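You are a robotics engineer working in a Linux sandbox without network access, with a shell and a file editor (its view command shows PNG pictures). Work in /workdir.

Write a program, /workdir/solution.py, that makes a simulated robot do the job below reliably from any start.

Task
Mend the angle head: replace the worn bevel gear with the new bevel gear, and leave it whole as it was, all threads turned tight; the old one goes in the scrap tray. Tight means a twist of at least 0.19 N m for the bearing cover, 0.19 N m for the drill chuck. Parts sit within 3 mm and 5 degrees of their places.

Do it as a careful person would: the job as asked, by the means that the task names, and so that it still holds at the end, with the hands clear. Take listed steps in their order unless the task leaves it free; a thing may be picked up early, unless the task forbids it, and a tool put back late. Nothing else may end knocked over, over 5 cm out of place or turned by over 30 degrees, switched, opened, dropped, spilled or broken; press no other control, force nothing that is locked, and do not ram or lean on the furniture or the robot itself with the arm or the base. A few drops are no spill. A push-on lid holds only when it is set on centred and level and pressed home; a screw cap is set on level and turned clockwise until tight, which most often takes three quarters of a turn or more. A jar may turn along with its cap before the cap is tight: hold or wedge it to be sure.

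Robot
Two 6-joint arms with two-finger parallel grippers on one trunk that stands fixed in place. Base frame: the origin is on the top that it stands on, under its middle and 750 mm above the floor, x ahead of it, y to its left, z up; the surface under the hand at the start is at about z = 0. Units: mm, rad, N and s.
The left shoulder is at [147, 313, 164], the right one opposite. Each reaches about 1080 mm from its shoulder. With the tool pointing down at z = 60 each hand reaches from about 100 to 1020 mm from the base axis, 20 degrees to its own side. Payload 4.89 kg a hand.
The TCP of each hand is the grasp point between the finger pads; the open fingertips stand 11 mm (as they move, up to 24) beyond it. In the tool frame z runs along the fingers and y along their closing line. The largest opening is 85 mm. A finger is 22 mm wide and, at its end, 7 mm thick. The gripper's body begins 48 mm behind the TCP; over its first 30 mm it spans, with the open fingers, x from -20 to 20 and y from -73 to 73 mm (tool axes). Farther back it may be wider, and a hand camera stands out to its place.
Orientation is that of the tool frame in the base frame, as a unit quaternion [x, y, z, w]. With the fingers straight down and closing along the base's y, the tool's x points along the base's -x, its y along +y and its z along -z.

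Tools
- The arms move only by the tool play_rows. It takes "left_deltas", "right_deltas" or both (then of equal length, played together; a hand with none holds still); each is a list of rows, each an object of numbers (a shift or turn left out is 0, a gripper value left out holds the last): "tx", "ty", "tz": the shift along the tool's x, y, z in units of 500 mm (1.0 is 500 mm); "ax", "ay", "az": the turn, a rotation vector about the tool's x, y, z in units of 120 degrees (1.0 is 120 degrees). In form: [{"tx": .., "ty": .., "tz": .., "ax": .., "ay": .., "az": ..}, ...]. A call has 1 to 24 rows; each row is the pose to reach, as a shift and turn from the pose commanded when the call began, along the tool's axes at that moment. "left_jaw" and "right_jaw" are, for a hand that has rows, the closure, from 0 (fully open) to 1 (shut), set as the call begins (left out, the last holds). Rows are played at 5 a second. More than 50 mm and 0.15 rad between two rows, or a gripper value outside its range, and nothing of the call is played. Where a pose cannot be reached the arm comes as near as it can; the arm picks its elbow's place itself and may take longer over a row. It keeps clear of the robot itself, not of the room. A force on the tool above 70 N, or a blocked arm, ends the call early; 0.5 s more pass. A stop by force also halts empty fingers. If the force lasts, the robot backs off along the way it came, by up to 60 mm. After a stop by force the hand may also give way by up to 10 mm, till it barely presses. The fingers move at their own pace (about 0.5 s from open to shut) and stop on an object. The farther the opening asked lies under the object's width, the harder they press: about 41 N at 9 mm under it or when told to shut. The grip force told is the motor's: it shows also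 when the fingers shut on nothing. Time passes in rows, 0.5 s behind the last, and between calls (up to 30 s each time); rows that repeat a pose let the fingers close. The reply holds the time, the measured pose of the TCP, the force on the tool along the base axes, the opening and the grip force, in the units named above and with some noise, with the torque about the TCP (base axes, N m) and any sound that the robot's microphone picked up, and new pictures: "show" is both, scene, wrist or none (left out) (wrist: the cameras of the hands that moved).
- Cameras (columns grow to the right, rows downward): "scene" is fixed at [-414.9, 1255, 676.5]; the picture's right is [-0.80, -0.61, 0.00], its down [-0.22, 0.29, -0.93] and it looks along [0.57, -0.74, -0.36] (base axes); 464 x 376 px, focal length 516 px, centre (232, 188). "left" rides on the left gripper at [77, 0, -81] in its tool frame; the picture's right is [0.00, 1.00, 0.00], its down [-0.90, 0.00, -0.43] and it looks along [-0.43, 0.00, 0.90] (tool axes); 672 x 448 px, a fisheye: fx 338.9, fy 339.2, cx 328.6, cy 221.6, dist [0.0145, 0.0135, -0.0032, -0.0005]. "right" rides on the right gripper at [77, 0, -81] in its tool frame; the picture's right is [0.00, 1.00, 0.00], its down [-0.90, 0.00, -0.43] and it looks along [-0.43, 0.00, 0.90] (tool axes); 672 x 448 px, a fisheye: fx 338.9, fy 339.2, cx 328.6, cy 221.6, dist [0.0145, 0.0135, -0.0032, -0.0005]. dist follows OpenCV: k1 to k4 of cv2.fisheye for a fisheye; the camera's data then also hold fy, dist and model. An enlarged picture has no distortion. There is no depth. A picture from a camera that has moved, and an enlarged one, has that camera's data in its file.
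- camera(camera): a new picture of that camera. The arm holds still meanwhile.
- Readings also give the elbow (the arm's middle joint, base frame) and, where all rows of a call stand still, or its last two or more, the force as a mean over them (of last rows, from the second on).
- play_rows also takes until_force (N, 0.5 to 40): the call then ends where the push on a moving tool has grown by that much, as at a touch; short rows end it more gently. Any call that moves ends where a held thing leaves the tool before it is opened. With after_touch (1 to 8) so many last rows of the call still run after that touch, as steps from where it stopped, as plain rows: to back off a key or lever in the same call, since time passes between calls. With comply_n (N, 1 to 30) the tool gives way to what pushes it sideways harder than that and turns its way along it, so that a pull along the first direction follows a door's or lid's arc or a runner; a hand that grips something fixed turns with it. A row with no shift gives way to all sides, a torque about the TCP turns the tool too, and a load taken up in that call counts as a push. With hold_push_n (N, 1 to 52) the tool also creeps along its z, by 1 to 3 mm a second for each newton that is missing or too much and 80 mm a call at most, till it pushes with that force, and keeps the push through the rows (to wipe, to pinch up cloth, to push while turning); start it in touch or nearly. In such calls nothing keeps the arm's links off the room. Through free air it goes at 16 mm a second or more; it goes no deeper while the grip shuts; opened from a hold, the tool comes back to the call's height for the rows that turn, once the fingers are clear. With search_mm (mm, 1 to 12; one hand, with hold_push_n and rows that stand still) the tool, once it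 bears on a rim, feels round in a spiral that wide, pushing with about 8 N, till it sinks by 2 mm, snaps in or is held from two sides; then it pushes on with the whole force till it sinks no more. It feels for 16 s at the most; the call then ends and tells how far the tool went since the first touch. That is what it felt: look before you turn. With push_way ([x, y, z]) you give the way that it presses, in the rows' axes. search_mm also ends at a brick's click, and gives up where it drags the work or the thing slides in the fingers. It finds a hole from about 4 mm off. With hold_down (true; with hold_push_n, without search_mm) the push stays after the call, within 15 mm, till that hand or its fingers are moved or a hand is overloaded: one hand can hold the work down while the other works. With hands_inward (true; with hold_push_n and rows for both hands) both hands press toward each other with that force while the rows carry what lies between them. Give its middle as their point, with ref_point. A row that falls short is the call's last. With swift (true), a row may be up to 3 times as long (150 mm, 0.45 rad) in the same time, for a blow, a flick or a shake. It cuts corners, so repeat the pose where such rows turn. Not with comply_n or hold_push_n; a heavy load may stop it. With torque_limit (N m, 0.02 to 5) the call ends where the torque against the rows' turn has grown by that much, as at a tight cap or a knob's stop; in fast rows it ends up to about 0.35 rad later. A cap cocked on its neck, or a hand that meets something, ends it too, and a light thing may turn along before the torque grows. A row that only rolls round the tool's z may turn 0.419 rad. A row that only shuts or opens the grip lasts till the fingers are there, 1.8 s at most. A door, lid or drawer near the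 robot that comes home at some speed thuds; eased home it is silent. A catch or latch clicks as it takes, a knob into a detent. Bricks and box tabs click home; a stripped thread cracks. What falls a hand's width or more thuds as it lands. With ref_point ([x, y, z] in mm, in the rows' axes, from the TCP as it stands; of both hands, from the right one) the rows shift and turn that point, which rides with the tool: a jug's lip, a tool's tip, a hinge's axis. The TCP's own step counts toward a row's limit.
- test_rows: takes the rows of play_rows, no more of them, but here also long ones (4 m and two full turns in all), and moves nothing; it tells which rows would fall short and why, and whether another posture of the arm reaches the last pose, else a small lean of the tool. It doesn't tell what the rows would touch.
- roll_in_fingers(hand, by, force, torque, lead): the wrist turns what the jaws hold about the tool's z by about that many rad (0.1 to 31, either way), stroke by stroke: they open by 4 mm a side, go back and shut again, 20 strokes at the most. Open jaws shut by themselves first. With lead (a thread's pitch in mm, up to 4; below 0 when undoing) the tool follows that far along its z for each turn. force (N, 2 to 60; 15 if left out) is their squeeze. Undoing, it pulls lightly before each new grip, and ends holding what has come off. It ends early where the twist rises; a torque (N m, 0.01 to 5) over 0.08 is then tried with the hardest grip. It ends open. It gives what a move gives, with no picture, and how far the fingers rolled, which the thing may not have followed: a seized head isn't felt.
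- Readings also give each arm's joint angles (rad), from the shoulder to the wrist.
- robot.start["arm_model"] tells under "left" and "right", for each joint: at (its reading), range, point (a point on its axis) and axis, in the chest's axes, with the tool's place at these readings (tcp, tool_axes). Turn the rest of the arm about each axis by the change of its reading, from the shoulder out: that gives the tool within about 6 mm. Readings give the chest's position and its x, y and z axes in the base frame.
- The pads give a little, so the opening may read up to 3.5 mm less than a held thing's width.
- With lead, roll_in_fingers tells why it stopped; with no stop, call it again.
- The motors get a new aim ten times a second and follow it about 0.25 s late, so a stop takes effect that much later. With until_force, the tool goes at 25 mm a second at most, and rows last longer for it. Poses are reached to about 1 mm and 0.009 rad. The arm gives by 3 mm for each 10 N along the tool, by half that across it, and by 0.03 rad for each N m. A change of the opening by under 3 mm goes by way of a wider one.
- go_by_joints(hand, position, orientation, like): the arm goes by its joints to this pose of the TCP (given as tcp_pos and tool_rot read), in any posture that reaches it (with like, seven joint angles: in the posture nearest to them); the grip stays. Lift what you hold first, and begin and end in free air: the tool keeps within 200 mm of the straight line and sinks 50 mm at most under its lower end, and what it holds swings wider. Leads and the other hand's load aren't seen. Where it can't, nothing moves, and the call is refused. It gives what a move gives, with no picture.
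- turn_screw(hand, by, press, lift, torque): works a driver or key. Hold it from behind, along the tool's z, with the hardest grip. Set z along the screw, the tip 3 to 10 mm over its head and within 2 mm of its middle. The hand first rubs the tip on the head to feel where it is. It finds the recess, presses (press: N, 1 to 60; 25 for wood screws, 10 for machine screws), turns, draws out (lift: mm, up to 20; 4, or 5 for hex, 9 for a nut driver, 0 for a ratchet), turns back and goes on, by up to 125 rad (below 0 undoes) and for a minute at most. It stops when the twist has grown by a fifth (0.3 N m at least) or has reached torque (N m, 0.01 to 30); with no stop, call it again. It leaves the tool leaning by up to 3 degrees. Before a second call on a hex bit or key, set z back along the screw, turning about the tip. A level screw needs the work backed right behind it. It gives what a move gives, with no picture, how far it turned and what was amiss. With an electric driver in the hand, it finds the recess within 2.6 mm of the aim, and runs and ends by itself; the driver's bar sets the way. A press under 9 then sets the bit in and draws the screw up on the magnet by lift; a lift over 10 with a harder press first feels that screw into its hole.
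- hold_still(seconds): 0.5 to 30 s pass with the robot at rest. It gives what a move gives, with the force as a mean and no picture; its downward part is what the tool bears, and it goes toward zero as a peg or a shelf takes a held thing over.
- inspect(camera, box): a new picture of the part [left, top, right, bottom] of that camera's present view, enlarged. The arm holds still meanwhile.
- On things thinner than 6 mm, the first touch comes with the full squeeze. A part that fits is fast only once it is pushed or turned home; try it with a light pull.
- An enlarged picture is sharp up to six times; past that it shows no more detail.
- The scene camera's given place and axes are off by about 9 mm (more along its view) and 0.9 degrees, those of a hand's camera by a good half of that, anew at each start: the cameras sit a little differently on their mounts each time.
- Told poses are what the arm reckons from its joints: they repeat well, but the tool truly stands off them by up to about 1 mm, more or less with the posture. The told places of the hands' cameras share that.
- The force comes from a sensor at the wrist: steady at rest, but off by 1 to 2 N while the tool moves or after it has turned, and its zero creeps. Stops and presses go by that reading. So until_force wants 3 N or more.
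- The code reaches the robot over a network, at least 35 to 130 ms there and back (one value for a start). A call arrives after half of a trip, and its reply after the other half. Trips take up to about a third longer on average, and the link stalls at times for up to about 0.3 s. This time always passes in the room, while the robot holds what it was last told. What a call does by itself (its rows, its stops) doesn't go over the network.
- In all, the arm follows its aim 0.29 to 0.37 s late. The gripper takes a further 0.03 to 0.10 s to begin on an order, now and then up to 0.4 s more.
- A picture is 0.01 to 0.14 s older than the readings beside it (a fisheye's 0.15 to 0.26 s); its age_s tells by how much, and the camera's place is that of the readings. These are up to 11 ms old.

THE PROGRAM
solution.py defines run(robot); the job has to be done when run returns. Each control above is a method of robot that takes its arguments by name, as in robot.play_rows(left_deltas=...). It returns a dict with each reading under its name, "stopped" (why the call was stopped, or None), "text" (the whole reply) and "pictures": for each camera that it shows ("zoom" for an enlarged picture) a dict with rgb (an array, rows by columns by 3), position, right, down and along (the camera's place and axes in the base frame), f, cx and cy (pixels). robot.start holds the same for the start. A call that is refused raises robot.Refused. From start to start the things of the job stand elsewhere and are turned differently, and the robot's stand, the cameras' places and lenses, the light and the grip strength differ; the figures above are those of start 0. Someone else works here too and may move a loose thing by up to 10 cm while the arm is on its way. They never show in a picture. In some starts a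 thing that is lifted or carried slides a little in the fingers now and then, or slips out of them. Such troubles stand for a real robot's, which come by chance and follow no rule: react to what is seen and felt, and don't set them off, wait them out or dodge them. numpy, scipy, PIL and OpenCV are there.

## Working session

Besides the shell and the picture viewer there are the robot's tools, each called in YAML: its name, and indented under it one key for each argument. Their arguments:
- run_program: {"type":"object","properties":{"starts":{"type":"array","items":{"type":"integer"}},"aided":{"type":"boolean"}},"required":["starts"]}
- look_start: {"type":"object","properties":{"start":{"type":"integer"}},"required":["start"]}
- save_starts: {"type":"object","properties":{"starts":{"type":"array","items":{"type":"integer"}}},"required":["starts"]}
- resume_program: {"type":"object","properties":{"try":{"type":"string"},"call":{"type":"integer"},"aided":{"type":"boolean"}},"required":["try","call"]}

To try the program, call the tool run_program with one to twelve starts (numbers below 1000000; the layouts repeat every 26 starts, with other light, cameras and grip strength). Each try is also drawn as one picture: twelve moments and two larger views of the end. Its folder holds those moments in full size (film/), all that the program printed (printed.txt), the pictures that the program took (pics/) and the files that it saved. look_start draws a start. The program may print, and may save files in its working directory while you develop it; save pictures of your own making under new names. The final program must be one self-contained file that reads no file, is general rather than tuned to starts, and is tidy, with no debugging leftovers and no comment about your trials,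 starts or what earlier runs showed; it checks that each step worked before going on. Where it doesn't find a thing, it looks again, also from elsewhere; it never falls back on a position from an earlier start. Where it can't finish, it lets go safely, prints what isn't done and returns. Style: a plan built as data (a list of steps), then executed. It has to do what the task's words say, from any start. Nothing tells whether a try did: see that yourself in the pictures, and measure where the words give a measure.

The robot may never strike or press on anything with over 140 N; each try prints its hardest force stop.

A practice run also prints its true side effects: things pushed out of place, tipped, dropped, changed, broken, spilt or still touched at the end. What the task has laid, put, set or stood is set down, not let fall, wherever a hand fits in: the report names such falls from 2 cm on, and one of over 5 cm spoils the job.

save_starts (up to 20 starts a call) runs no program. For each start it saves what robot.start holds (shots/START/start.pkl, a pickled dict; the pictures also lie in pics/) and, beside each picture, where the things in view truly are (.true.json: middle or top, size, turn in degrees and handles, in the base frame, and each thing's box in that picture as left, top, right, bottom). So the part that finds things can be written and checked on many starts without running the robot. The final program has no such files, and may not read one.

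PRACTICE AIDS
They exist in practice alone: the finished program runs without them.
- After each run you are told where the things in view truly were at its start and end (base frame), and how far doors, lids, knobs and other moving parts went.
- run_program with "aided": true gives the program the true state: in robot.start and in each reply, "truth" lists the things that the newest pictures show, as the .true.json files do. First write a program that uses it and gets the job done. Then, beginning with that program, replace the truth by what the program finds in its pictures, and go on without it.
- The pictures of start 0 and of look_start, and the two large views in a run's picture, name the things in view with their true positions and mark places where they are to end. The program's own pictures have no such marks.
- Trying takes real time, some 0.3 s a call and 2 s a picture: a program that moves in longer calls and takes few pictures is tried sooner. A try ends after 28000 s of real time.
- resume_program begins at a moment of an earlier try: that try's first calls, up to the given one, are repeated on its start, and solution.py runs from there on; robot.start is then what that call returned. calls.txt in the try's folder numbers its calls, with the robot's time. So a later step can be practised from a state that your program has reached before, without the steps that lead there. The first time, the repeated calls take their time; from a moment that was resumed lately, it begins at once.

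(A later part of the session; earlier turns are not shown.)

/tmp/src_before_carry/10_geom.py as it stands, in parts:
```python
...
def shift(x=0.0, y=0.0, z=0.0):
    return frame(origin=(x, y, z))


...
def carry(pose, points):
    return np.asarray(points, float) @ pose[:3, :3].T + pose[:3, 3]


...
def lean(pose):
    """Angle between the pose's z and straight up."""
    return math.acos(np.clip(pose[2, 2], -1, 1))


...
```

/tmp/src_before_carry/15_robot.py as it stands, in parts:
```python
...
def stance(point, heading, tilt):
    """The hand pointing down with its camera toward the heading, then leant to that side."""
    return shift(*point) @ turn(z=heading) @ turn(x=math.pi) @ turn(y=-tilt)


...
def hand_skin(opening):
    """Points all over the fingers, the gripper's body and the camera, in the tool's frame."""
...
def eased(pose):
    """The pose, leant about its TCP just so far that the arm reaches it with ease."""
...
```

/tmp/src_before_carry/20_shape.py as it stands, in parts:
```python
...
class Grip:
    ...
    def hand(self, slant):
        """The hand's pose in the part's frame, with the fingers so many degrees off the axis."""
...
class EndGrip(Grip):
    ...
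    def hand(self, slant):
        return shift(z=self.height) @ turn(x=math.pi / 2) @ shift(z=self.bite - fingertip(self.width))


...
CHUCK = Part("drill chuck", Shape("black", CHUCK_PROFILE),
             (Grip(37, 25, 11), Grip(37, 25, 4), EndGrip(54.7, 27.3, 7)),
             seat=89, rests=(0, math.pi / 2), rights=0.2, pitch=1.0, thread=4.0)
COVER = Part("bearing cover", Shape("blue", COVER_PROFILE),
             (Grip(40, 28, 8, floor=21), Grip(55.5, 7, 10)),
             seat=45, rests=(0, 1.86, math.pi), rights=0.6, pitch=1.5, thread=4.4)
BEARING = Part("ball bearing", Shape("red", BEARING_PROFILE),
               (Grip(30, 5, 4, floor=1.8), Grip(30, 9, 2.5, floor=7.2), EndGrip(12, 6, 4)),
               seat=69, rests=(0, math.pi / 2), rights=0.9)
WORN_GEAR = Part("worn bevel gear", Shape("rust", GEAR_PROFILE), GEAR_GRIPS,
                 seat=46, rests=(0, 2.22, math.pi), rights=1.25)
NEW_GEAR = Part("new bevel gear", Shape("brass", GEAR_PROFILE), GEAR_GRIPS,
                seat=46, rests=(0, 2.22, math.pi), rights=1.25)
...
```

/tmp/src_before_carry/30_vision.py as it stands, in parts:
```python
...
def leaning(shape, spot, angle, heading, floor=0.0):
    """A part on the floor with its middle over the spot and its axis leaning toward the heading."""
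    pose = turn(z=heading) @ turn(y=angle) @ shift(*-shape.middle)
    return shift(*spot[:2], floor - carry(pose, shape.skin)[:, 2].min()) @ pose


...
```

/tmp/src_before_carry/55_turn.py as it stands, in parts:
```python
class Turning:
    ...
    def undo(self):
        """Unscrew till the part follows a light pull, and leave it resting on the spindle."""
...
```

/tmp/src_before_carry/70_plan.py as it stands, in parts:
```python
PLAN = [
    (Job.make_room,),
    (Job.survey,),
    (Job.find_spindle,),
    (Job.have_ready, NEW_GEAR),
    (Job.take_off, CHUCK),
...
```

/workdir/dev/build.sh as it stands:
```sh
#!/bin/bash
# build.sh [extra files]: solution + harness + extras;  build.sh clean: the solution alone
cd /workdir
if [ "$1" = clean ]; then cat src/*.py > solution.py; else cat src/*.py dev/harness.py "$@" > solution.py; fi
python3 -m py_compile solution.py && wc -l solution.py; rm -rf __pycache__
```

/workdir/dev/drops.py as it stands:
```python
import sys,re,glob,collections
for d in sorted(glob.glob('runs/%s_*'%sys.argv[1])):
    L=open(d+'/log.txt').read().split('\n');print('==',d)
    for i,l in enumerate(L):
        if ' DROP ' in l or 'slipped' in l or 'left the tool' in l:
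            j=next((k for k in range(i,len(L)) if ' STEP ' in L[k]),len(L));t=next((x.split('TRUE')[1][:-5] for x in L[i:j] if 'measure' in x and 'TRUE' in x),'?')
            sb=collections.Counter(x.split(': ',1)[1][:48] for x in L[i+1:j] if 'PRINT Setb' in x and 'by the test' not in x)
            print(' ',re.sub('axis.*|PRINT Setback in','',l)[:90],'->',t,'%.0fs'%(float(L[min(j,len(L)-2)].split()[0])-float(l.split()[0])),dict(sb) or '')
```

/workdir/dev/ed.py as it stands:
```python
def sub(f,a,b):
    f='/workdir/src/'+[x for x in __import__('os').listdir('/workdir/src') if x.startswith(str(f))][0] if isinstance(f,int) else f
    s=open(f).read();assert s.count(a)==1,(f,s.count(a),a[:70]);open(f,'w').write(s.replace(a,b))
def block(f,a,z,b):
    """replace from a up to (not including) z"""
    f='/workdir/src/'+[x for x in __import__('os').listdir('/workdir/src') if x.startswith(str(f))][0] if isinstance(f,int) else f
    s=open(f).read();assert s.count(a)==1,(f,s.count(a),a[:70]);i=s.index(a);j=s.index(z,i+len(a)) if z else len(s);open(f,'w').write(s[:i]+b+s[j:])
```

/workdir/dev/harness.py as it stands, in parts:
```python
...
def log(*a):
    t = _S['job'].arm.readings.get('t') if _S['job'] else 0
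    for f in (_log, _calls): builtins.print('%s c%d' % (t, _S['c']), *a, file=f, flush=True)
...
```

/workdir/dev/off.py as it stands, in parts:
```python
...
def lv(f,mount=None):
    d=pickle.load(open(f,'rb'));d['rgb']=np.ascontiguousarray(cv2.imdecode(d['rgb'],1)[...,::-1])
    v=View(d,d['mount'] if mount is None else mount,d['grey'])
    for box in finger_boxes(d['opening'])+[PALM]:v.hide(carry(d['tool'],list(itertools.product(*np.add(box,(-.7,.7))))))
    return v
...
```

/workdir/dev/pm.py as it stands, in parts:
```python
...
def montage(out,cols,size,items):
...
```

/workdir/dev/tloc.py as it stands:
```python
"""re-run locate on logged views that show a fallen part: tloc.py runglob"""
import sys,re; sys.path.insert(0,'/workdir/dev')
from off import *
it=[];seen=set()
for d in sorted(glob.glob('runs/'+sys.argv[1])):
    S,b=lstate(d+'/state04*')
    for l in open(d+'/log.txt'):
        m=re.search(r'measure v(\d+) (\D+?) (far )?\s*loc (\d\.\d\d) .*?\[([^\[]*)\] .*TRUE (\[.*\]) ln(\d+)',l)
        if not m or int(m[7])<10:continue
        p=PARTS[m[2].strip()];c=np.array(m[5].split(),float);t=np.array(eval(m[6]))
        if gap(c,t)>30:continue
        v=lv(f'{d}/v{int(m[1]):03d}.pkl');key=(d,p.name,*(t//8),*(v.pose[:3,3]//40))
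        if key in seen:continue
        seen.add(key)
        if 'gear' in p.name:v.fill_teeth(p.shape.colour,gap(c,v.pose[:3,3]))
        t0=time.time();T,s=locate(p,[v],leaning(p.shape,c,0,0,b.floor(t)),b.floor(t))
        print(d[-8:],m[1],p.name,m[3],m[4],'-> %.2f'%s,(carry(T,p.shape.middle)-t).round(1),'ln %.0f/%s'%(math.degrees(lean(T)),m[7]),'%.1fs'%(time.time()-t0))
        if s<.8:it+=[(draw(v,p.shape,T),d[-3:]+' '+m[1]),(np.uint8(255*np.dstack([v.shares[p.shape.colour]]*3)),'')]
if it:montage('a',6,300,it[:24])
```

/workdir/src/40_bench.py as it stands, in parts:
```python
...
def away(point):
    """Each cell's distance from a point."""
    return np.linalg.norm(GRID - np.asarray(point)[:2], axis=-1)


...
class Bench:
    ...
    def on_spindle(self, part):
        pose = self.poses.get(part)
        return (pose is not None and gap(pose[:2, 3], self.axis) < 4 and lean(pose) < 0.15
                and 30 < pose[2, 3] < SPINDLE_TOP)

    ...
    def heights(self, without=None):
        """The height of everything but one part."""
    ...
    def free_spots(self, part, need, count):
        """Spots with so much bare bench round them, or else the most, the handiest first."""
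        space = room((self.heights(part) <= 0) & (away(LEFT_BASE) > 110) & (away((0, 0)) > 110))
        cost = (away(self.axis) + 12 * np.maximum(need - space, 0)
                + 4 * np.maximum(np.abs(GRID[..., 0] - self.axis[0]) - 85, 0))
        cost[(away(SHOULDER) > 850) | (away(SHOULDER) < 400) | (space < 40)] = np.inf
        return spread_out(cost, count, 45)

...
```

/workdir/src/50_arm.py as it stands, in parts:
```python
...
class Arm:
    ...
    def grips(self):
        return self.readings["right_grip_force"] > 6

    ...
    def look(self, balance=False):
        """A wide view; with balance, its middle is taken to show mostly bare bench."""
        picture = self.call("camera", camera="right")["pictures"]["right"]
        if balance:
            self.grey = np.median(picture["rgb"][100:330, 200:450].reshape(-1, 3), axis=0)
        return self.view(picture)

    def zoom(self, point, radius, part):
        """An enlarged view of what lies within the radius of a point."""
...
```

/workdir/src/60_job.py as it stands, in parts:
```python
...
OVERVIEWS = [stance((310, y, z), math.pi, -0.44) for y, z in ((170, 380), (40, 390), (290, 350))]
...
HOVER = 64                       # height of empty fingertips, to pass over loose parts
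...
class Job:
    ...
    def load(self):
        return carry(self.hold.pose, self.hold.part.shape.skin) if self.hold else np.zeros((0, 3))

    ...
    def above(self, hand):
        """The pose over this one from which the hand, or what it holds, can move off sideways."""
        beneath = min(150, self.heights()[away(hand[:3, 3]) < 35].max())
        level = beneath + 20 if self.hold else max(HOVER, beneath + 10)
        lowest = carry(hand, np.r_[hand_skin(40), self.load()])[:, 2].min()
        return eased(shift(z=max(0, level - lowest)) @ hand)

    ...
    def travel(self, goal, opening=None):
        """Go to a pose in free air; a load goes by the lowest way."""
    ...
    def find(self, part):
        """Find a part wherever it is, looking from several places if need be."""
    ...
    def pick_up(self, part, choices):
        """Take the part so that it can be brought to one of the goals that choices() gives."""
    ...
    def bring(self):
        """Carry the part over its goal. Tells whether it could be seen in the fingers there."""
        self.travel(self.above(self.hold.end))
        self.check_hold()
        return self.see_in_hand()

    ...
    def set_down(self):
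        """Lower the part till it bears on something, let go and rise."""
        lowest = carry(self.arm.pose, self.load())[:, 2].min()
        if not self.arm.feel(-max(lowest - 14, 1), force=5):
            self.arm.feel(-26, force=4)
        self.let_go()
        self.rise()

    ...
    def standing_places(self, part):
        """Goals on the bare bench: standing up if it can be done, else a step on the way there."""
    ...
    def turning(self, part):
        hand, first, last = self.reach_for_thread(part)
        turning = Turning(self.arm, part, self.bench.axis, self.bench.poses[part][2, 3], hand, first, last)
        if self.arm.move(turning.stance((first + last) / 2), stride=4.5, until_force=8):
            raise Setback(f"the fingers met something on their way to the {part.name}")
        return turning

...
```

run_program:
  starts: [1,12,271,274,277,289,291,293,295,299,302,305]
  aided: true

```text
start 1: the program ran to its end; ended at 628 s after 403 calls; force stops 0; side effects: none; picture: runs/019_start1/film.png
truly, at the start (base frame, mm): new bevel gear middle [235.0, 197.0, 12.0], turned -127.0 degrees; bearing cover middle [222.0, 360.0, 66.0], turned -90.0 degrees; drill chuck middle [222.0, 360.0, 116.0], turned -90.0 degrees; head scrap top [222.0, -30.0, 4.0], turned -92.0 degrees; leaflet middle [469.0, 468.0, 133.0], turned -74.0 degrees; scrap tray middle [222.0, -30.0, 14.0], turned -92.0 degrees
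truly, at the end (base frame, mm): new bevel gear middle [222.0, 360.0, 58.0], turned -119.0 degrees; bearing cover middle [222.0, 360.0, 66.0], turned 31.0 degrees; drill chuck middle [222.0, 360.0, 116.0], turned 56.0 degrees; worn bevel gear middle [220.0, -49.0, 16.0], turned -120.0 degrees; head scrap top [222.0, -30.0, 4.0], turned -92.0 degrees; scrap tray middle [222.0, -30.0, 14.0], turned -92.0 degrees; leaflet middle [469.0, 468.0, 133.0], turned -74.0 degrees
The bearing cover is tight at 0.27 N m.
The drill chuck is tight at 0.32 N m.
Done: the new gear is in, the head is closed tight and the worn gear is in the tray.

start 12: the program ran to its end; ended at 582 s after 383 calls; force stops 0; side effects: none; picture: runs/019_start12/film.png
truly, at the start (base frame, mm): new bevel gear middle [261.0, 250.0, 12.0], turned 3.0 degrees; bearing cover middle [222.0, 460.0, 66.0], turned -90.0 degrees; drill chuck middle [222.0, 460.0, 116.0], turned -90.0 degrees; head scrap top [100.0, 202.0, 4.0], turned 21.0 degrees; leaflet middle [480.0, 494.0, 133.0], turned -80.0 degrees
truly, at the end (base frame, mm): new bevel gear middle [222.0, 460.0, 58.0], turned 19.0 degrees; bearing cover middle [222.0, 460.0, 66.0], turned -54.0 degrees; drill chuck middle [222.0, 460.0, 116.0], turned -63.0 degrees; worn bevel gear middle [92.0, 195.0, 16.0], turned -90.0 degrees; head scrap top [100.0, 202.0, 4.0], turned 21.0 degrees; scrap tray middle [100.0, 202.0, 14.0], turned 21.0 degrees
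The bearing cover is tight at 0.30 N m.
The drill chuck is tight at 0.33 N m.
Done: the new gear is in, the head is closed tight and the worn gear is in the tray.

start 271: the program ran to its end; ended at 587 s after 406 calls; force stops 0; side effects: none; picture: runs/019_start271/film.png
truly, at the start (base frame, mm): new bevel gear middle [360.0, 312.0, 12.0], turned -177.0 degrees; bearing cover middle [222.0, 460.0, 66.0], turned -90.0 degrees; drill chuck middle [222.0, 460.0, 116.0], turned -90.0 degrees; head scrap top [166.0, 102.0, 4.0], turned -90.0 degrees; leaflet middle [509.0, 428.0, 133.0], turned -93.0 degrees
truly, at the end (base frame, mm): new bevel gear middle [222.0, 460.0, 58.0], turned -152.0 degrees; bearing cover middle [222.0, 460.0, 66.0], turned -63.0 degrees; drill chuck middle [222.0, 460.0, 116.0], turned -61.0 degrees; worn bevel gear middle [164.0, 81.0, 16.0], turned -75.0 degrees; head scrap top [166.0, 102.0, 4.0], turned -90.0 degrees; scrap tray middle [166.0, 102.0, 14.0], turned -90.0 degrees; leaflet middle [509.0, 428.0, 133.0], turned -93.0 degrees
Setback in 'put the new bevel gear on the spindle': the fingers didn't close on the new bevel gear
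The bearing cover is tight at 0.34 N m.
The drill chuck is tight at 0.35 N m.
Done: the new gear is in, the head is closed tight and the worn gear is in the tray.

start 274: the program ran to its end; ended at 1005 s after 594 calls; force stops 0; side effects: none; picture: runs/019_start274/film.png
truly, at the start (base frame, mm): new bevel gear middle [203.0, 316.0, 12.0], turned -1.0 degrees; bearing cover middle [222.0, 510.0, 66.0], turned -90.0 degrees; drill chuck middle [222.0, 510.0, 116.0], turned -90.0 degrees; head scrap top [286.0, 216.0, 4.0], turned 8.0 degrees; leaflet middle [470.0, 629.0, 133.0], turned -94.0 degrees
truly, at the end (base frame, mm): new bevel gear middle [222.0, 510.0, 58.0], turned 1.0 degrees; bearing cover middle [222.0, 510.0, 66.0], turned -63.0 degrees; drill chuck middle [222.0, 510.0, 116.0], turned -86.0 degrees; worn bevel gear middle [274.0, 214.0, 16.0], turned -105.0 degrees; head scrap top [286.0, 216.0, 4.0], turned 8.0 degrees; scrap tray middle [286.0, 216.0, 14.0], turned 8.0 degrees
The bearing cover is tight at 0.35 N m.
The drill chuck is tight at 0.32 N m.
Done: the new gear is in, the head is closed tight and the worn gear is in the tray.

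start 277: the program ran to its end; ended at 560 s after 383 calls; force stops 0; side effects: none; picture: runs/019_start277/film.png
truly, at the start (base frame, mm): new bevel gear middle [194.0, 355.0, 12.0], turned -1.0 degrees; bearing cover middle [222.0, 460.0, 66.0], turned -90.0 degrees; drill chuck middle [222.0, 460.0, 116.0], turned -90.0 degrees; head scrap top [199.0, 159.0, 4.0], turned -49.0 degrees; leaflet middle [506.0, 360.0, 133.0], turned -109.0 degrees
truly, at the end (base frame, mm): new bevel gear middle [222.0, 460.0, 58.0], turned -47.0 degrees; bearing cover middle [222.0, 460.0, 66.0], turned -62.0 degrees; drill chuck middle [222.0, 460.0, 116.0], turned -72.0 degrees; worn bevel gear middle [191.0, 165.0, 16.0], turned -105.0 degrees; head scrap top [199.0, 159.0, 4.0], turned -49.0 degrees; scrap tray middle [199.0, 159.0, 14.0], turned -49.0 degrees; leaflet middle [506.0, 360.0, 133.0], turned -109.0 degrees
The bearing cover is tight at 0.30 N m.
The drill chuck is tight at 0.33 N m.
Done: the new gear is in, the head is closed tight and the worn gear is in the tray.

start 289: the program ran to its end; ended at 582 s after 396 calls; force stops 0; side effects: none; picture: runs/019_start289/film.png
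truly, at the start (base frame, mm): new bevel gear middle [213.0, 279.0, 12.0], turned 134.0 degrees; bearing cover middle [222.0, 460.0, 66.0], turned -90.0 degrees; drill chuck middle [222.0, 460.0, 116.0], turned -90.0 degrees; head scrap top [222.0, 70.0, 4.0], turned -92.0 degrees; leaflet middle [524.0, 580.0, 133.0], turned -77.0 degrees; scrap tray middle [222.0, 70.0, 14.0], turned -92.0 degrees
truly, at the end (base frame, mm): new bevel gear middle [222.0, 460.0, 58.0], turned 137.0 degrees; bearing cover middle [222.0, 460.0, 66.0], turned -57.0 degrees; drill chuck middle [222.0, 460.0, 116.0], turned -65.0 degrees; worn bevel gear middle [223.0, 53.0, 16.0], turned -105.0 degrees; head scrap top [222.0, 70.0, 4.0], turned -92.0 degrees; scrap tray middle [222.0, 70.0, 14.0], turned -92.0 degrees
The bearing cover is tight at 0.28 N m.
The drill chuck is tight at 0.32 N m.
Done: the new gear is in, the head is closed tight and the worn gear is in the tray.

start 291: the program ran to its end; ended at 585 s after 392 calls; force stops 0; side effects: none; picture: runs/019_start291/film.png
truly, at the start (base frame, mm): new bevel gear middle [261.0, 153.0, 12.0], turned 180.0 degrees; bearing cover middle [222.0, 360.0, 66.0], turned -90.0 degrees; drill chuck middle [222.0, 360.0, 116.0], turned -90.0 degrees; head scrap top [120.0, 137.0, 4.0], turned -85.0 degrees; leaflet middle [490.0, 418.0, 133.0], turned -83.0 degrees
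truly, at the end (base frame, mm): new bevel gear middle [222.0, 360.0, 58.0], turned -167.0 degrees; bearing cover middle [222.0, 360.0, 66.0], turned 31.0 degrees; drill chuck middle [222.0, 360.0, 116.0], turned 59.0 degrees; worn bevel gear middle [117.0, 142.0, 16.0], turned -75.0 degrees; head scrap top [120.0, 137.0, 4.0], turned -85.0 degrees; scrap tray middle [120.0, 137.0, 14.0], turned -85.0 degrees; leaflet middle [490.0, 418.0, 133.0], turned -83.0 degrees
The bearing cover is tight at 0.34 N m.
The drill chuck is tight at 0.39 N m.
Done: the new gear is in, the head is closed tight and the worn gear is in the tray.

start 293: the program ran to its end; ended at 592 s after 391 calls; force stops 0; side effects: none; picture: runs/019_start293/film.png
truly, at the start (base frame, mm): new bevel gear middle [221.0, 196.0, 12.0], turned 66.0 degrees; bearing cover middle [222.0, 360.0, 66.0], turned -90.0 degrees; drill chuck middle [222.0, 360.0, 116.0], turned -90.0 degrees; head scrap top [222.0, -30.0, 4.0], turned -92.0 degrees; leaflet middle [535.0, 394.0, 133.0], turned -108.0 degrees
truly, at the end (base frame, mm): new bevel gear middle [222.0, 360.0, 58.0], turned 81.0 degrees; bearing cover middle [222.0, 360.0, 66.0], turned 17.0 degrees; drill chuck middle [222.0, 360.0, 116.0], turned 56.0 degrees; worn bevel gear middle [220.0, -43.0, 16.0], turned -120.0 degrees; head scrap top [222.0, -30.0, 4.0], turned -92.0 degrees; leaflet middle [535.0, 394.0, 133.0], turned -108.0 degrees; scrap tray middle [222.0, -30.0, 14.0], turned -92.0 degrees
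The bearing cover is tight at 0.33 N m.
The drill chuck is tight at 0.37 N m.
Done: the new gear is in, the head is closed tight and the worn gear is in the tray.

start 295: the program ran to its end; ended at 577 s after 389 calls; force stops 0; side effects: none; picture: runs/019_start295/film.png
truly, at the start (base frame, mm): new bevel gear middle [259.0, 362.0, 12.0], turned 55.0 degrees; bearing cover middle [222.0, 460.0, 66.0], turned -90.0 degrees; drill chuck middle [222.0, 460.0, 116.0], turned -90.0 degrees; head scrap top [278.0, 240.0, 4.0], turned -11.0 degrees; leaflet middle [514.0, 499.0, 133.0], turned -80.0 degrees
truly, at the end (base frame, mm): new bevel gear middle [222.0, 460.0, 58.0], turned 70.0 degrees; bearing cover middle [222.0, 460.0, 66.0], turned -50.0 degrees; drill chuck middle [222.0, 460.0, 116.0], turned -75.0 degrees; worn bevel gear middle [268.0, 239.0, 16.0], turned -105.0 degrees; head scrap top [278.0, 240.0, 4.0], turned -11.0 degrees; scrap tray middle [278.0, 240.0, 14.0], turned -11.0 degrees
The bearing cover is tight at 0.34 N m.
The drill chuck is tight at 0.32 N m.
Done: the new gear is in, the head is closed tight and the worn gear is in the tray.

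start 299: the program ran to its end; ended at 608 s after 407 calls; force stops 0; side effects: none; picture: runs/019_start299/film.png
truly, at the start (base frame, mm): new bevel gear middle [197.0, 89.0, 12.0], turned 121.0 degrees; bearing cover middle [222.0, 360.0, 66.0], turned -90.0 degrees; drill chuck middle [222.0, 360.0, 116.0], turned -90.0 degrees; head scrap top [130.0, 244.0, 4.0], turned -89.0 degrees; leaflet middle [546.0, 372.0, 133.0], turned -98.0 degrees
truly, at the end (base frame, mm): new bevel gear middle [222.0, 360.0, 58.0], turned 132.0 degrees; bearing cover middle [222.0, 360.0, 66.0], turned 17.0 degrees; drill chuck middle [222.0, 360.0, 116.0], turned 56.0 degrees; worn bevel gear middle [129.0, 223.0, 16.0], turned -75.0 degrees; head scrap top [130.0, 244.0, 4.0], turned -89.0 degrees; scrap tray middle [130.0, 244.0, 14.0], turned -89.0 degrees; leaflet middle [546.0, 372.0, 133.0], turned -98.0 degrees
The bearing cover is tight at 0.33 N m.
The drill chuck is tight at 0.28 N m.
Done: the new gear is in, the head is closed tight and the worn gear is in the tray.

start 302: the program ran to its end; ended at 574 s after 395 calls; force stops 0; side effects: none; picture: runs/019_start302/film.png
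truly, at the start (base frame, mm): new bevel gear middle [288.0, 339.0, 12.0], turned 74.0 degrees; bearing cover middle [222.0, 460.0, 66.0], turned -90.0 degrees; drill chuck middle [222.0, 460.0, 116.0], turned -90.0 degrees; head scrap top [242.0, 195.0, 4.0], turned -58.0 degrees; leaflet middle [511.0, 515.0, 133.0], turned -76.0 degrees; scrap tray middle [242.0, 195.0, 14.0], turned -58.0 degrees
truly, at the end (base frame, mm): new bevel gear middle [222.0, 460.0, 58.0], turned 88.0 degrees; bearing cover middle [222.0, 460.0, 66.0], turned -103.0 degrees; drill chuck middle [222.0, 460.0, 116.0], turned 144.0 degrees; worn bevel gear middle [241.0, 189.0, 16.0], turned -105.0 degrees; head scrap top [242.0, 195.0, 4.0], turned -58.0 degrees; scrap tray middle [242.0, 195.0, 14.0], turned -58.0 degrees
The bearing cover is tight at 0.28 N m.
The drill chuck is tight at 0.31 N m.
Done: the new gear is in, the head is closed tight and the worn gear is in the tray.

start 305: the program ran to its end; ended at 684 s after 457 calls; force stops 0; side effects: none; picture: runs/019_start305/film.png
truly, at the start (base frame, mm): new bevel gear middle [268.0, 207.0, 12.0], turned -140.0 degrees; bearing cover middle [222.0, 360.0, 66.0], turned -90.0 degrees; drill chuck middle [222.0, 360.0, 116.0], turned -90.0 degrees; head scrap top [154.0, 112.0, 4.0], turned -73.0 degrees; guide bridge middle [249.0, 1055.0, 16.0], turned 2.0 degrees; bridge rest middle [249.0, 1055.0, 5.0], turned 0.0 degrees
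truly, at the end (base frame, mm): new bevel gear middle [222.0, 360.0, 58.0], turned -118.0 degrees; bearing cover middle [222.0, 360.0, 66.0], turned 16.0 degrees; drill chuck middle [222.0, 360.0, 116.0], turned -104.0 degrees; worn bevel gear middle [149.0, 115.0, 16.0], turned -105.0 degrees; head scrap top [154.0, 112.0, 4.0], turned -73.0 degrees; scrap tray middle [154.0, 112.0, 14.0], turned -73.0 degrees; leaflet middle [478.0, 467.0, 133.0], turned -74.0 degrees
Setback in 'have the worn bevel gear in the scrap tray': stopped in row 9 (right hand): the held thing left th
Setback in 'put the new bevel gear on the spindle': stopped in row 8 (right hand): the held thing left the too
Setback in 'put the bearing cover on the spindle': the bearing cover is no longer where it was
The bearing cover is tight at 0.27 N m.
The drill chuck is tight at 0.30 N m.
Done: the new gear is in, the head is closed tight and the worn gear is in the tray.
```

```bash
cd /workdir; grep -n -B4 -A2 -E "left the tool" runs/019_start305/moves.txt | cut -c1-200; grep -A40 "STEP have the worn" runs/019_start305/log.txt | head -48 | cut -c1-190
```

```text
177-302.2 c186 hold 21.5 39.5 [222.4 359.8  82.3] hd-1.83 tl0.00 -> [150.  117.   15.5] ln0 hd0 [150.  117.   40.1] hd-2.09 tl0.00 0.2s
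178-304.1 c188 1 [221.8 360.7 131.6] hd-1.83 tl0.00 F [-0.5, -1.2, -0.6] T [0.12, 0.03, 0.01] w 40.0 0.0 
179-307.2 c189 12 [222.1 359.6  82.7] hd-1.83 tl0.00 F [0.1, 0.1, 0.3] T [0.02, -0.01, -0.01] w 40.0 0.0 
180-308.4 c190 1 [222.1 359.5  82.9] hd-1.83 tl0.01 F [-0.1, -0.7, 1.2] T [0.03, -0.05, 0.01] w 21.2 38.1 
181:310.6 c191 15 [222.3 359.8 107.6] hd-1.83 tl0.01 F [-0.1, -0.4, 0.0] T [0.04, -0.03, -0.03] w 9.9 0.1 stopped in row 9 (right hand): the held thing left the tool; the commanded pose is now the
182:310.6 c191 PRINT Setback in 'have the worn bevel gear in the scrap tray': stopped in row 9 (right hand): the held thing left the tool; the commanded pose is now the measured one
183-311.9 c192 2 [222.3 359.8 107.6] hd-1.83 tl0.01 F [-0.3, -0.2, -0.4] T [0.02, -0.05, -0.01] w 40.0 0.2 
184-313.1 c193 2 [222.3 359.7 132.5] hd-1.83 tl0.01 F [-0.2, -0.1, -0.5] T [0.0, -0.03, -0.04] w 40.0 0.0 
--
212-357.5 c227 12 [268.1 207.6  36.2] hd-2.08 tl0.00 F [0.5, 0.4, 0.1] T [-0.1, 0.07, 0.04] w 39.6 0.2 
213-358.6 c228 1 [268.1 207.8  36.5] hd-2.08 tl0.00 F [0.4, 0.1, 0.3] T [-0.02, 0.13, 0.02] w 21.6 38.7 
214-360.2 c229 4 [268.4 207.7  43.7] hd-2.08 tl0.00 F [-0.4, 0.6, -1.3] T [-0.07, -0.1, -0.03] w 21.6 39.0 
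215-361.1 c230 1 [268.2 207.6  55.5] hd-2.08 tl0.00 F [-0.4, -0.2, -0.8] T [0.04, -0.09, -0.03] w 21.6 38.9 
216:363.5 c232 9 [235.5 318.1 131.1] hd-1.89 tl0.00 F [-0.1, -0.1, 0.0] T [0.04, -0.05, -0.02] w 9.7 0.1 stopped in row 8 (right hand): the held thing left the tool; the commanded pose is now the
217:363.5 c232 PRINT Setback in 'put the new bevel gear on the spindle': stopped in row 8 (right hand): the held thing left the tool; the commanded pose is now the measured one
218-365.0 c233 2 [235.4 317.2 130.7] hd-1.89 tl0.00 F [-0.4, -0.2, -0.3] T [0.04, -0.05, 0.01] w 39.6 0.1 
219-366.2 c234 2 [235.5 317.2 150.7] hd-1.89 tl0.00 F [-0.2, -0.7, -1.0] T [0.11, -0.01, -0.03] w 39.6 0.0 
295.0 c178 STEP have the worn bevel gear in the scrap tray
297.9 c183 measure v27 worn bevel gear far fit 0.77 [222.4 359.8  56.8] ln0 hd0 TRUE [222.0, 360.0, 58.0] ln0 0.4s
297.9 c183 hold 21.5 39.5 [222.4 359.8  81.4] hd-1.83 tl0.00 -> [150.  117.   15.5] ln0 hd0 [150.  117.   40.1] hd-2.09 tl0.00 0.2s
302.2 c186 measure v28 worn bevel gear  fit 0.78 [222.4 359.8  57.7] ln0 hd0 TRUE [222.0, 360.0, 58.0] ln0 0.4s
302.2 c186 hold 21.5 39.5 [222.4 359.8  82.3] hd-1.83 tl0.00 -> [150.  117.   15.5] ln0 hd0 [150.  117.   40.1] hd-2.09 tl0.00 0.2s
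310.6 c191 PRINT Setback in 'have the worn bevel gear in the scrap tray': stopped in row 9 (right hand): the held thing left the tool; the commanded pose is now the measured one
316.3 c198 measure v31 worn bevel gear far fit 0.79 [222.4 359.8  59.2] ln0 hd0 TRUE [222.0, 360.0, 58.0] ln0 0.4s
316.3 c198 hold 21.5 39.5 [222.4 359.8  83.8] hd-1.83 tl0.00 -> [150.  117.   15.5] ln0 hd0 [150.  117.   40.1] hd-2.09 tl0.00 0.3s
320.8 c201 measure v32 worn bevel gear  fit 0.79 [222.4 359.8  57.2] ln0 hd0 TRUE [222.0, 360.0, 58.0] ln0 0.4s
320.8 c201 hold 21.5 39.5 [222.4 359.8  81.8] hd-1.83 tl0.00 -> [150.  117.   15.5] ln0 hd0 [150.  117.   40.1] hd-2.09 tl0.00 0.3s
335.1 c210 inhand v33 worn bevel gear 0.89 [-2.1 -0.3 -2.3] [0.  0.2 0. ] [150.6 118.9  33.1] ln0 hd-124 TRUE [150.0, 117.0, 35.0] ln0
343.6 c216 measure v34 worn bevel gear  loc 0.88 [149.1 114.9  15.5] ln0 hd0 TRUE [149.0, 115.0, 16.0] ln0 1.4s
348.2 c219 STEP put the new bevel gear on the spindle
348.2 c221 measure v37 new bevel gear far loc 0.93 [268.  207.5  11.5] ln0 hd0 TRUE [268.0, 207.0, 12.0] ln0 0.1s
348.2 c221 hold 21.5 39.5 [268.  207.5  36.1] hd-2.09 tl0.00 -> [222.4 359.8  57.5] ln0 hd0 [222.4 359.8  82.1] hd-1.83 tl0.00 0.1s
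353.0 c224 measure v38 new bevel gear  loc 1.00 [267.9 207.3  11.5] ln0 hd0 TRUE [268.0, 207.0, 12.0] ln0 0.1s
353.0 c224 hold 21.5 39.5 [267.9 207.3  36.1] hd-2.08 tl0.00 -> [222.4 359.8  57.5] ln0 hd0 [222.4 359.8  82.1] hd-1.83 tl0.00 0.1s
363.5 c232 PRINT Setback in 'put the new bevel gear on the spindle': stopped in row 8 (right hand): the held thing left the tool; the commanded pose is now the measured one
369.6 c238 measure v40 new bevel gear far loc 0.00 [222.4 359.8  57.9] ln0 hd0 TRUE [249.0, 258.0, 12.0] ln0 0.7s
369.6 c239 measure v41 new bevel gear far loc 0.92 [249.1 258.   11.5] ln0 hd0 TRUE [249.0, 258.0, 12.0] ln0 0.1s
369.6 c239 hold 21.5 39.5 [249.1 258.   36.1] hd-2.06 tl0.00 -> [222.4 359.8  57.5] ln0 hd0 [222.4 359.8  82.1] hd-1.83 tl0.00 0.1s
374.8 c242 measure v42 new bevel gear  loc 1.00 [249.  257.3  11.5] ln0 hd0 TRUE [249.0, 258.0, 12.0] ln0 0.1s
374.8 c242 hold 21.5 39.5 [249.  257.3  36.1] hd-2.04 tl0.00 -> [222.4 359.8  57.5] ln0 hd0 [222.4 359.8  82.1] hd-1.83 tl0.00 0.1s
385.1 c251 inhand v43 new bevel gear 0.99 [-1.  -0.1 -0. ] [0.  0.1 0. ] [222.  360.5 131. ] ln0 hd150 TRUE [222.0, 361.0, 131.0] ln0
393.7 c256 measure v44 new bevel gear  fit 0.98 [222.4 359.8  58.3] ln0 hd0 TRUE [222.0, 360.0, 58.0] ln0 0.1s
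393.7 c256 STEP put the ball bearing on the spindle
397.2 c260 measure v46 ball bearing far loc 1.00 [200.7 233.3   6.2] ln0 hd0 TRUE [201.0, 234.0, 6.0] ln0 0.1s
397.2 c260 hold 30 48 [200.7 233.3  25.1] hd-2.66 tl0.00 -> [222.4 359.8  75.2] ln0 hd0 [222.4 359.8  94.1] hd-2.36 tl0.00 0.1s
400.4 c263 measure v47 ball bearing  loc 1.00 [201.2 233.9   6.2] ln0 hd0 TRUE [201.0, 234.0, 6.0] ln0 0.1s
400.4 c263 hold 30 48 [201.2 233.9  25.1] hd-2.59 tl0.00 -> [222.4 359.8  75.2] ln0 hd0 [222.4 359.8  94.1] hd-2.36 tl0.00 0.1s
411.1 c272 inhand v48 ball bearing 1.00 [ 0.7 -0.2  0.2] [0.  0.7 0. ] [221.9 358.6 125.9] ln1 hd-142 TRUE [222.0, 359.0, 125.0] ln0
421.9 c280 measure v49 ball bearing  fit 1.00 [222.4 359.8  76.3] ln0 hd0 TRUE [222.0, 360.0, 75.0] ln0 0.1s
421.9 c280 STEP put the bearing cover on the spindle
424.5 c284 measure v51 bearing cover far loc 0.99 [282.5 120.1  20.8] ln0 hd0 TRUE [282.0, 121.0, 21.0] ln0 0.1s
424.5 c284 hold 40 58 [282.5 120.1  43.2] hd-2.09 tl0.00 -> [222.4 359.8  70.2] ln0 hd0 [222.4 359.8  92.6] hd-1.83 tl0.00 0.2s
429.1 c287 measure v52 bearing cover  loc 0.53 [282.6 109.2  20.4] ln1 hd67 TRUE [284.0, 61.0, 21.0] ln0 2.6s
429.1 c287 PRINT Setback in 'put the bearing cover on the spindle': the bearing cover is no longer where it was
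438.4 c293 measure v54 bearing cover far loc 0.94 [284.5  44.9  20.8] ln0 hd0 TRUE [284.0, 46.0, 21.0] ln0 0.1s
438.4 c293 hold 40 58 [284.5  44.9  43.2] hd-2.33 tl0.00 -> [222.4 359.8  70.2] ln0 hd0 [222.4 359.8  92.6] hd-1.83 tl0.00 0.1s
442.0 c296 measure v55 bearing cover  loc 0.99 [284.7  45.6  20.8] ln0 hd0 TRUE [284.0, 46.0, 21.0] ln0 0.1s
442.0 c296 hold 40 58 [284.7  45.6  43.2] hd-2.26 tl0.00 -> [222.4 359.8  70.2] ln0 hd0 [222.4 359.8  92.6] hd-1.83 tl0.00 0.1s
--
674.3 c449 STEP have the worn bevel gear in the scrap tray
680.3 c455 measure v67 worn bevel gear far loc 0.85 [150.  115.2   9.5] ln166 hd27 TRUE [149.0, 115.0, 16.0] ln0 1.9s
680.3 c455 STEP take the hand clear
683.8 c457 PRINT Done: the new gear is in, the head is closed tight and the worn gear is in the tray.
```

```bash
cd /workdir; python3 dev/drops.py 018 | cut -c1-260; rm -rf runs/00* runs/01[0-3]*
```

```text
== runs/018_start263
  149.4 c94 DROP drill chuck from [248.9 407.   96.8]  ->  [272.0, 285.0, 19.0] ln90 35s 
  279.7 c174 DROP bearing cover from [244.5 403.2 124.9]  ->  [257.0, 301.0, 24.0] ln107 24s {"the hand can't get a useful hold of the bearing ": 4}
== runs/018_start267
  139.6 c88 DROP drill chuck from [198.9 324.9 116.4]  ->  [16.0, 71.0, 27.0] ln162 21s 
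  256.1 c170 DROP bearing cover from [205.1 334.8 124.3]  ->  [-220.0, 398.0, -725.0] ln107 63s {"the bearing cover isn't to be found": 4}
== runs/018_start269
  145.4 c90 DROP drill chuck from [223.2 450.6 137. ]  ->  [709.0, -40.0, 19.0] ln90 107s {"the drill chuck isn't to be found": 4}
== runs/018_start270
  152.0 c94 DROP drill chuck from [241.6 311.5 100. ]  ->  [255.0, 244.0, 19.0] ln90 52s 
  297.4 c191 DROP bearing cover from [225.9 328.8 124.2]  ->  [270.0, 58.0, 24.0] ln107 43s 
  365.8 c235 DROP ball bearing from [225.4 334.4 119.7]  ->  [228.0, 241.0, 15.0] ln90 32s 
  419.1 c278 DROP worn bevel gear from [222.3 335.5 114.4]  ->  [250.0, 41.0, 15.0] ln124 24s {"the hand can't get a useful hold of the worn bev": 4}
== runs/018_start273
  140.9 c90 DROP drill chuck from [228.8 332.1 123.4]  ->  [239.0, 78.0, 19.0] ln90 95s {"the drill chuck isn't to be found": 4}
== runs/018_start274
  280.2 c147  'take the drill chuck off and stand it aside': the drill chuck slipped out of  ->  [222.0, 510.0, 120.0] ln0 54s 
  303.4 c166 DROP drill chuck from [223.6 508.8 145.7]  ->  [222.0, 510.0, 120.0] ln0 30s 
  514.5 c281 DROP bearing cover from [198.3 323.   84.4]  ->  [197.0, 326.0, 28.0] ln17 33s 
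  569.7 c324 DROP ball bearing from [291.  452.1 105.3]  ->  [162.0, 418.0, 6.0] ln0 8s 
  624.8 c374  'put the new bevel gear on the spindle': the new bevel gear slipped out of the ->  [207.0, 313.0, 12.0] ln0 65s 
  647.2 c393 DROP new bevel gear from [227.  442.8 103.8]  ->  [213.0, 416.0, 12.0] ln0 43s 
== runs/018_start276
  142.7 c90 DROP drill chuck from [223.5 433.4 122.9]  ->  [162.0, 306.0, 19.0] ln90 40s 
  270.7 c170 DROP bearing cover from [222.1 439.5 124.4]  ->  [261.0, 376.0, 24.0] ln108 48s 
  341.5 c214 DROP ball bearing from [196.9 221.   90.2]  ->  [197.0, 221.0, 10.0] ln0 6s 
  366.0 c236 DROP worn bevel gear from [223.6 444.8 116.8]  ->  [317.0, 220.0, 12.0] ln0 34s 
  416.8 c279 DROP new bevel gear from [231.  442.6 120.5]  ->  [280.0, 273.0, 15.0] ln125 25s {"the hand can't get a useful hold of the new beve": 4}
== runs/018_start277
  138.9 c86  'take the drill chuck off and stand it aside': the drill chuck slipped out of t ->  [174.0, 1034.0, 19.0] ln90 106s {"the drill chuck isn't to be found": 4}
```

```bash
cd /workdir; cat dev/pm.py | head -30; cat > /tmp/t.py <<'EOF'
import sys; sys.path.insert(0,'/workdir/dev')
from off import *
it=[]
for s in (263,270,276,273):
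    d='runs/018_start%d'%s
    o=sorted(glob.glob(d+'/o*.jpg'));it+=[(cv2.imread(o[-1])[...,::-1],str(s))]
    vs=[f for f in sorted(glob.glob(d+'/v*.pkl'))[-8:] if 'dist' in pickle.load(open(f,'rb'))]
    it+=[(lv(vs[-1]).lens['rgb'],'')]
montage('a',4,450,it)
EOF
python3 /tmp/t.py
```

```text
import sys,cv2,numpy as np,os,pickle
# usage: pm.py out cols size pkl files...
def montage(out,cols,size,items):
    ims=[]
    for im,lab in items:
        h,w=im.shape[:2];k=size/max(h,w)
        ims.append((cv2.resize(im,(int(w*k),int(h*k)),interpolation=cv2.INTER_AREA),lab))
    H=max(i.shape[0] for i,_ in ims);W=max(i.shape[1] for i,_ in ims);T=[]
    for im,lab in ims:
        t=np.zeros((H,W,3),np.uint8);t[:im.shape[0],:im.shape[1]]=im
        cv2.putText(t,lab,(3,14),0,0.45,(255,255,0),1);T.append(t)
    while len(T)%cols:T.append(np.zeros_like(T[0]))
    cv2.imwrite(f'/workdir/view/{out}.png',np.vstack([np.hstack(T[i:i+cols]) for i in range(0,len(T),cols)])[...,::-1])
if __name__=='__main__':
    montage(sys.argv[1],int(sys.argv[2]),int(sys.argv[3]),[(pickle.load(open(f,'rb'))['rgb'],f.split('start')[1].split('/')[0]+':'+os.path.basename(f)[:-4]) for f in sys.argv[4:]])
```

View /workdir/view/a.png

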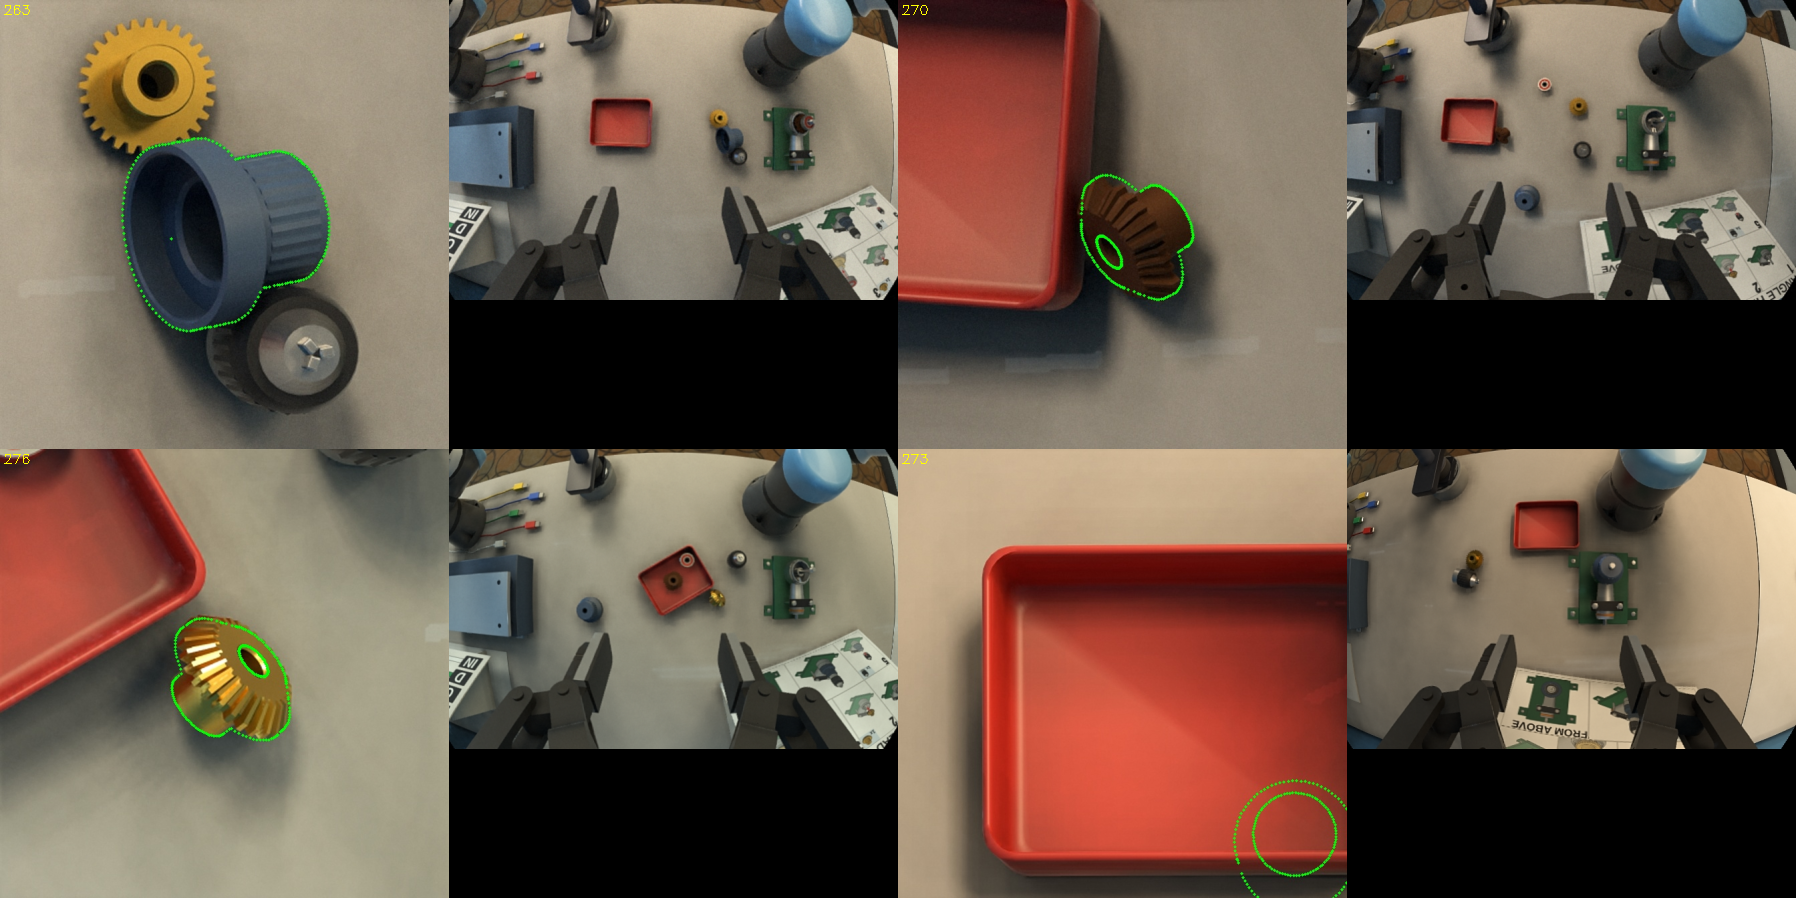

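```bash
cd /workdir; python3 dev/tloc.py '01[4-8]*' 2>&1 | cut -c1-120
```

```text
Traceback (most recent call last):
  File "/workdir/dev/tloc.py", line 6, in <module>
    S,b=lstate(d+'/state04*')
        ~~~~~~^^^^^^^^^^^^^^^
  File "/workdir/dev/off.py", line 19, in lstate
    S=pickle.load(open(glob.glob(f)[0],'rb'));b=Bench();vars(b).update(S['bench']);b.fixed=b.fixed.astype(float);b.robot
                       ~~~~~~~~~~~~^^^
IndexError: list index out of range
```

```bash
cd /workdir; python3 - <<'EOF'
import sys; sys.path.insert(0,'/workdir/dev')
from ed import *
block(60,"    def above(self, hand):","    def rise(self):",'''    def above(self, hand):
        """The pose over this one from which the hand can move off sideways. Should a part drop
        out of the fingers onto the bench, they pass over it."""
        beneath = min(150, self.heights()[away(hand[:3, 3]) < 35].max())
        tips = carry(hand, hand_skin(40))[:, 2].min()
        rise = max(HOVER, beneath + 10) - tips
        if self.hold:
            rise = max(self.hold.part.shape.height + 4 - tips,
                       beneath + 20 - carry(hand, self.load())[:, 2].min())
        return eased(shift(z=max(0, rise)) @ hand)

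''')
import pickle
print(pickle.load(open('/workdir/runs/018_start273/v020.pkl','rb'))['truth']['drill chuck'])
EOF
cat > dev/x_lay.py <<'EOF'

def print(*a): log('PRINT', *a)
def lay(job, part):
    """lay the {}"""
    rng = np.random.default_rng(int(job.arm.lens['rgb'].sum()) + _S['c']); b = job.bench
    if part.pitch and b.on_spindle(part):
        job.turning(part).undo(); b.poses[part] = shift(*b.axis, part.seat + part.thread); job.rise()
    job.find(part)
    hs = rng.permutation(12) * math.tau / 12
    def ch():
        for a in (min(part.rests[1], 1.7), 1.4, 1.1, 0.8):
            for h in hs: yield [leaning(part.shape, s, a, h) for s in b.free_spots(part, 70, 3)]
        yield from job.standing_places(part)
    for _ in range(2):
        job.pick_up(part, ch); g = job.hold.goal; job.bring(); job.set_down()
        if lean(g) > .5: break
    def shot(tag):
        job.arm.look(); t = _S['truth'][part.name]
        job.arm.zoom(np.array(t['centre']) + rng.normal(0, 8, 3) * (1, 1, 0), 65, part); log('SHOT', _S['n'], tag, part.name)
    for o in OVERVIEWS[::2]:
        job.travel(o, 60); shot('far')
    n = 0
    for _ in range(20):
        try: job.travel(job.above(stance(np.add(_S['truth'][part.name]['centre'], (0, 0, 15)), rng.uniform(0, 7), rng.uniform(-.7, .7))), part.grips[0].width + 18)
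        except Setback: continue
        shot('near'); n += 1
        if n == 2: break
PLAN[3:] = [(lay, p) for p in (CHUCK, COVER, BEARING, WORN_GEAR, NEW_GEAR)] + PLAN[-1:]
ATTEMPTS = 2
EOF
dev/build.sh dev/x_lay.py
```

```text
{'name': 'drill chuck', 'centre': [239.0, 78.0, 19.0], 'size': [37.0, 37.0, 55.0], 'yaw': -15.0, 'tilt': 90, 'foot_top_z': [-8.0, 45.0]}
1634 solution.py
```

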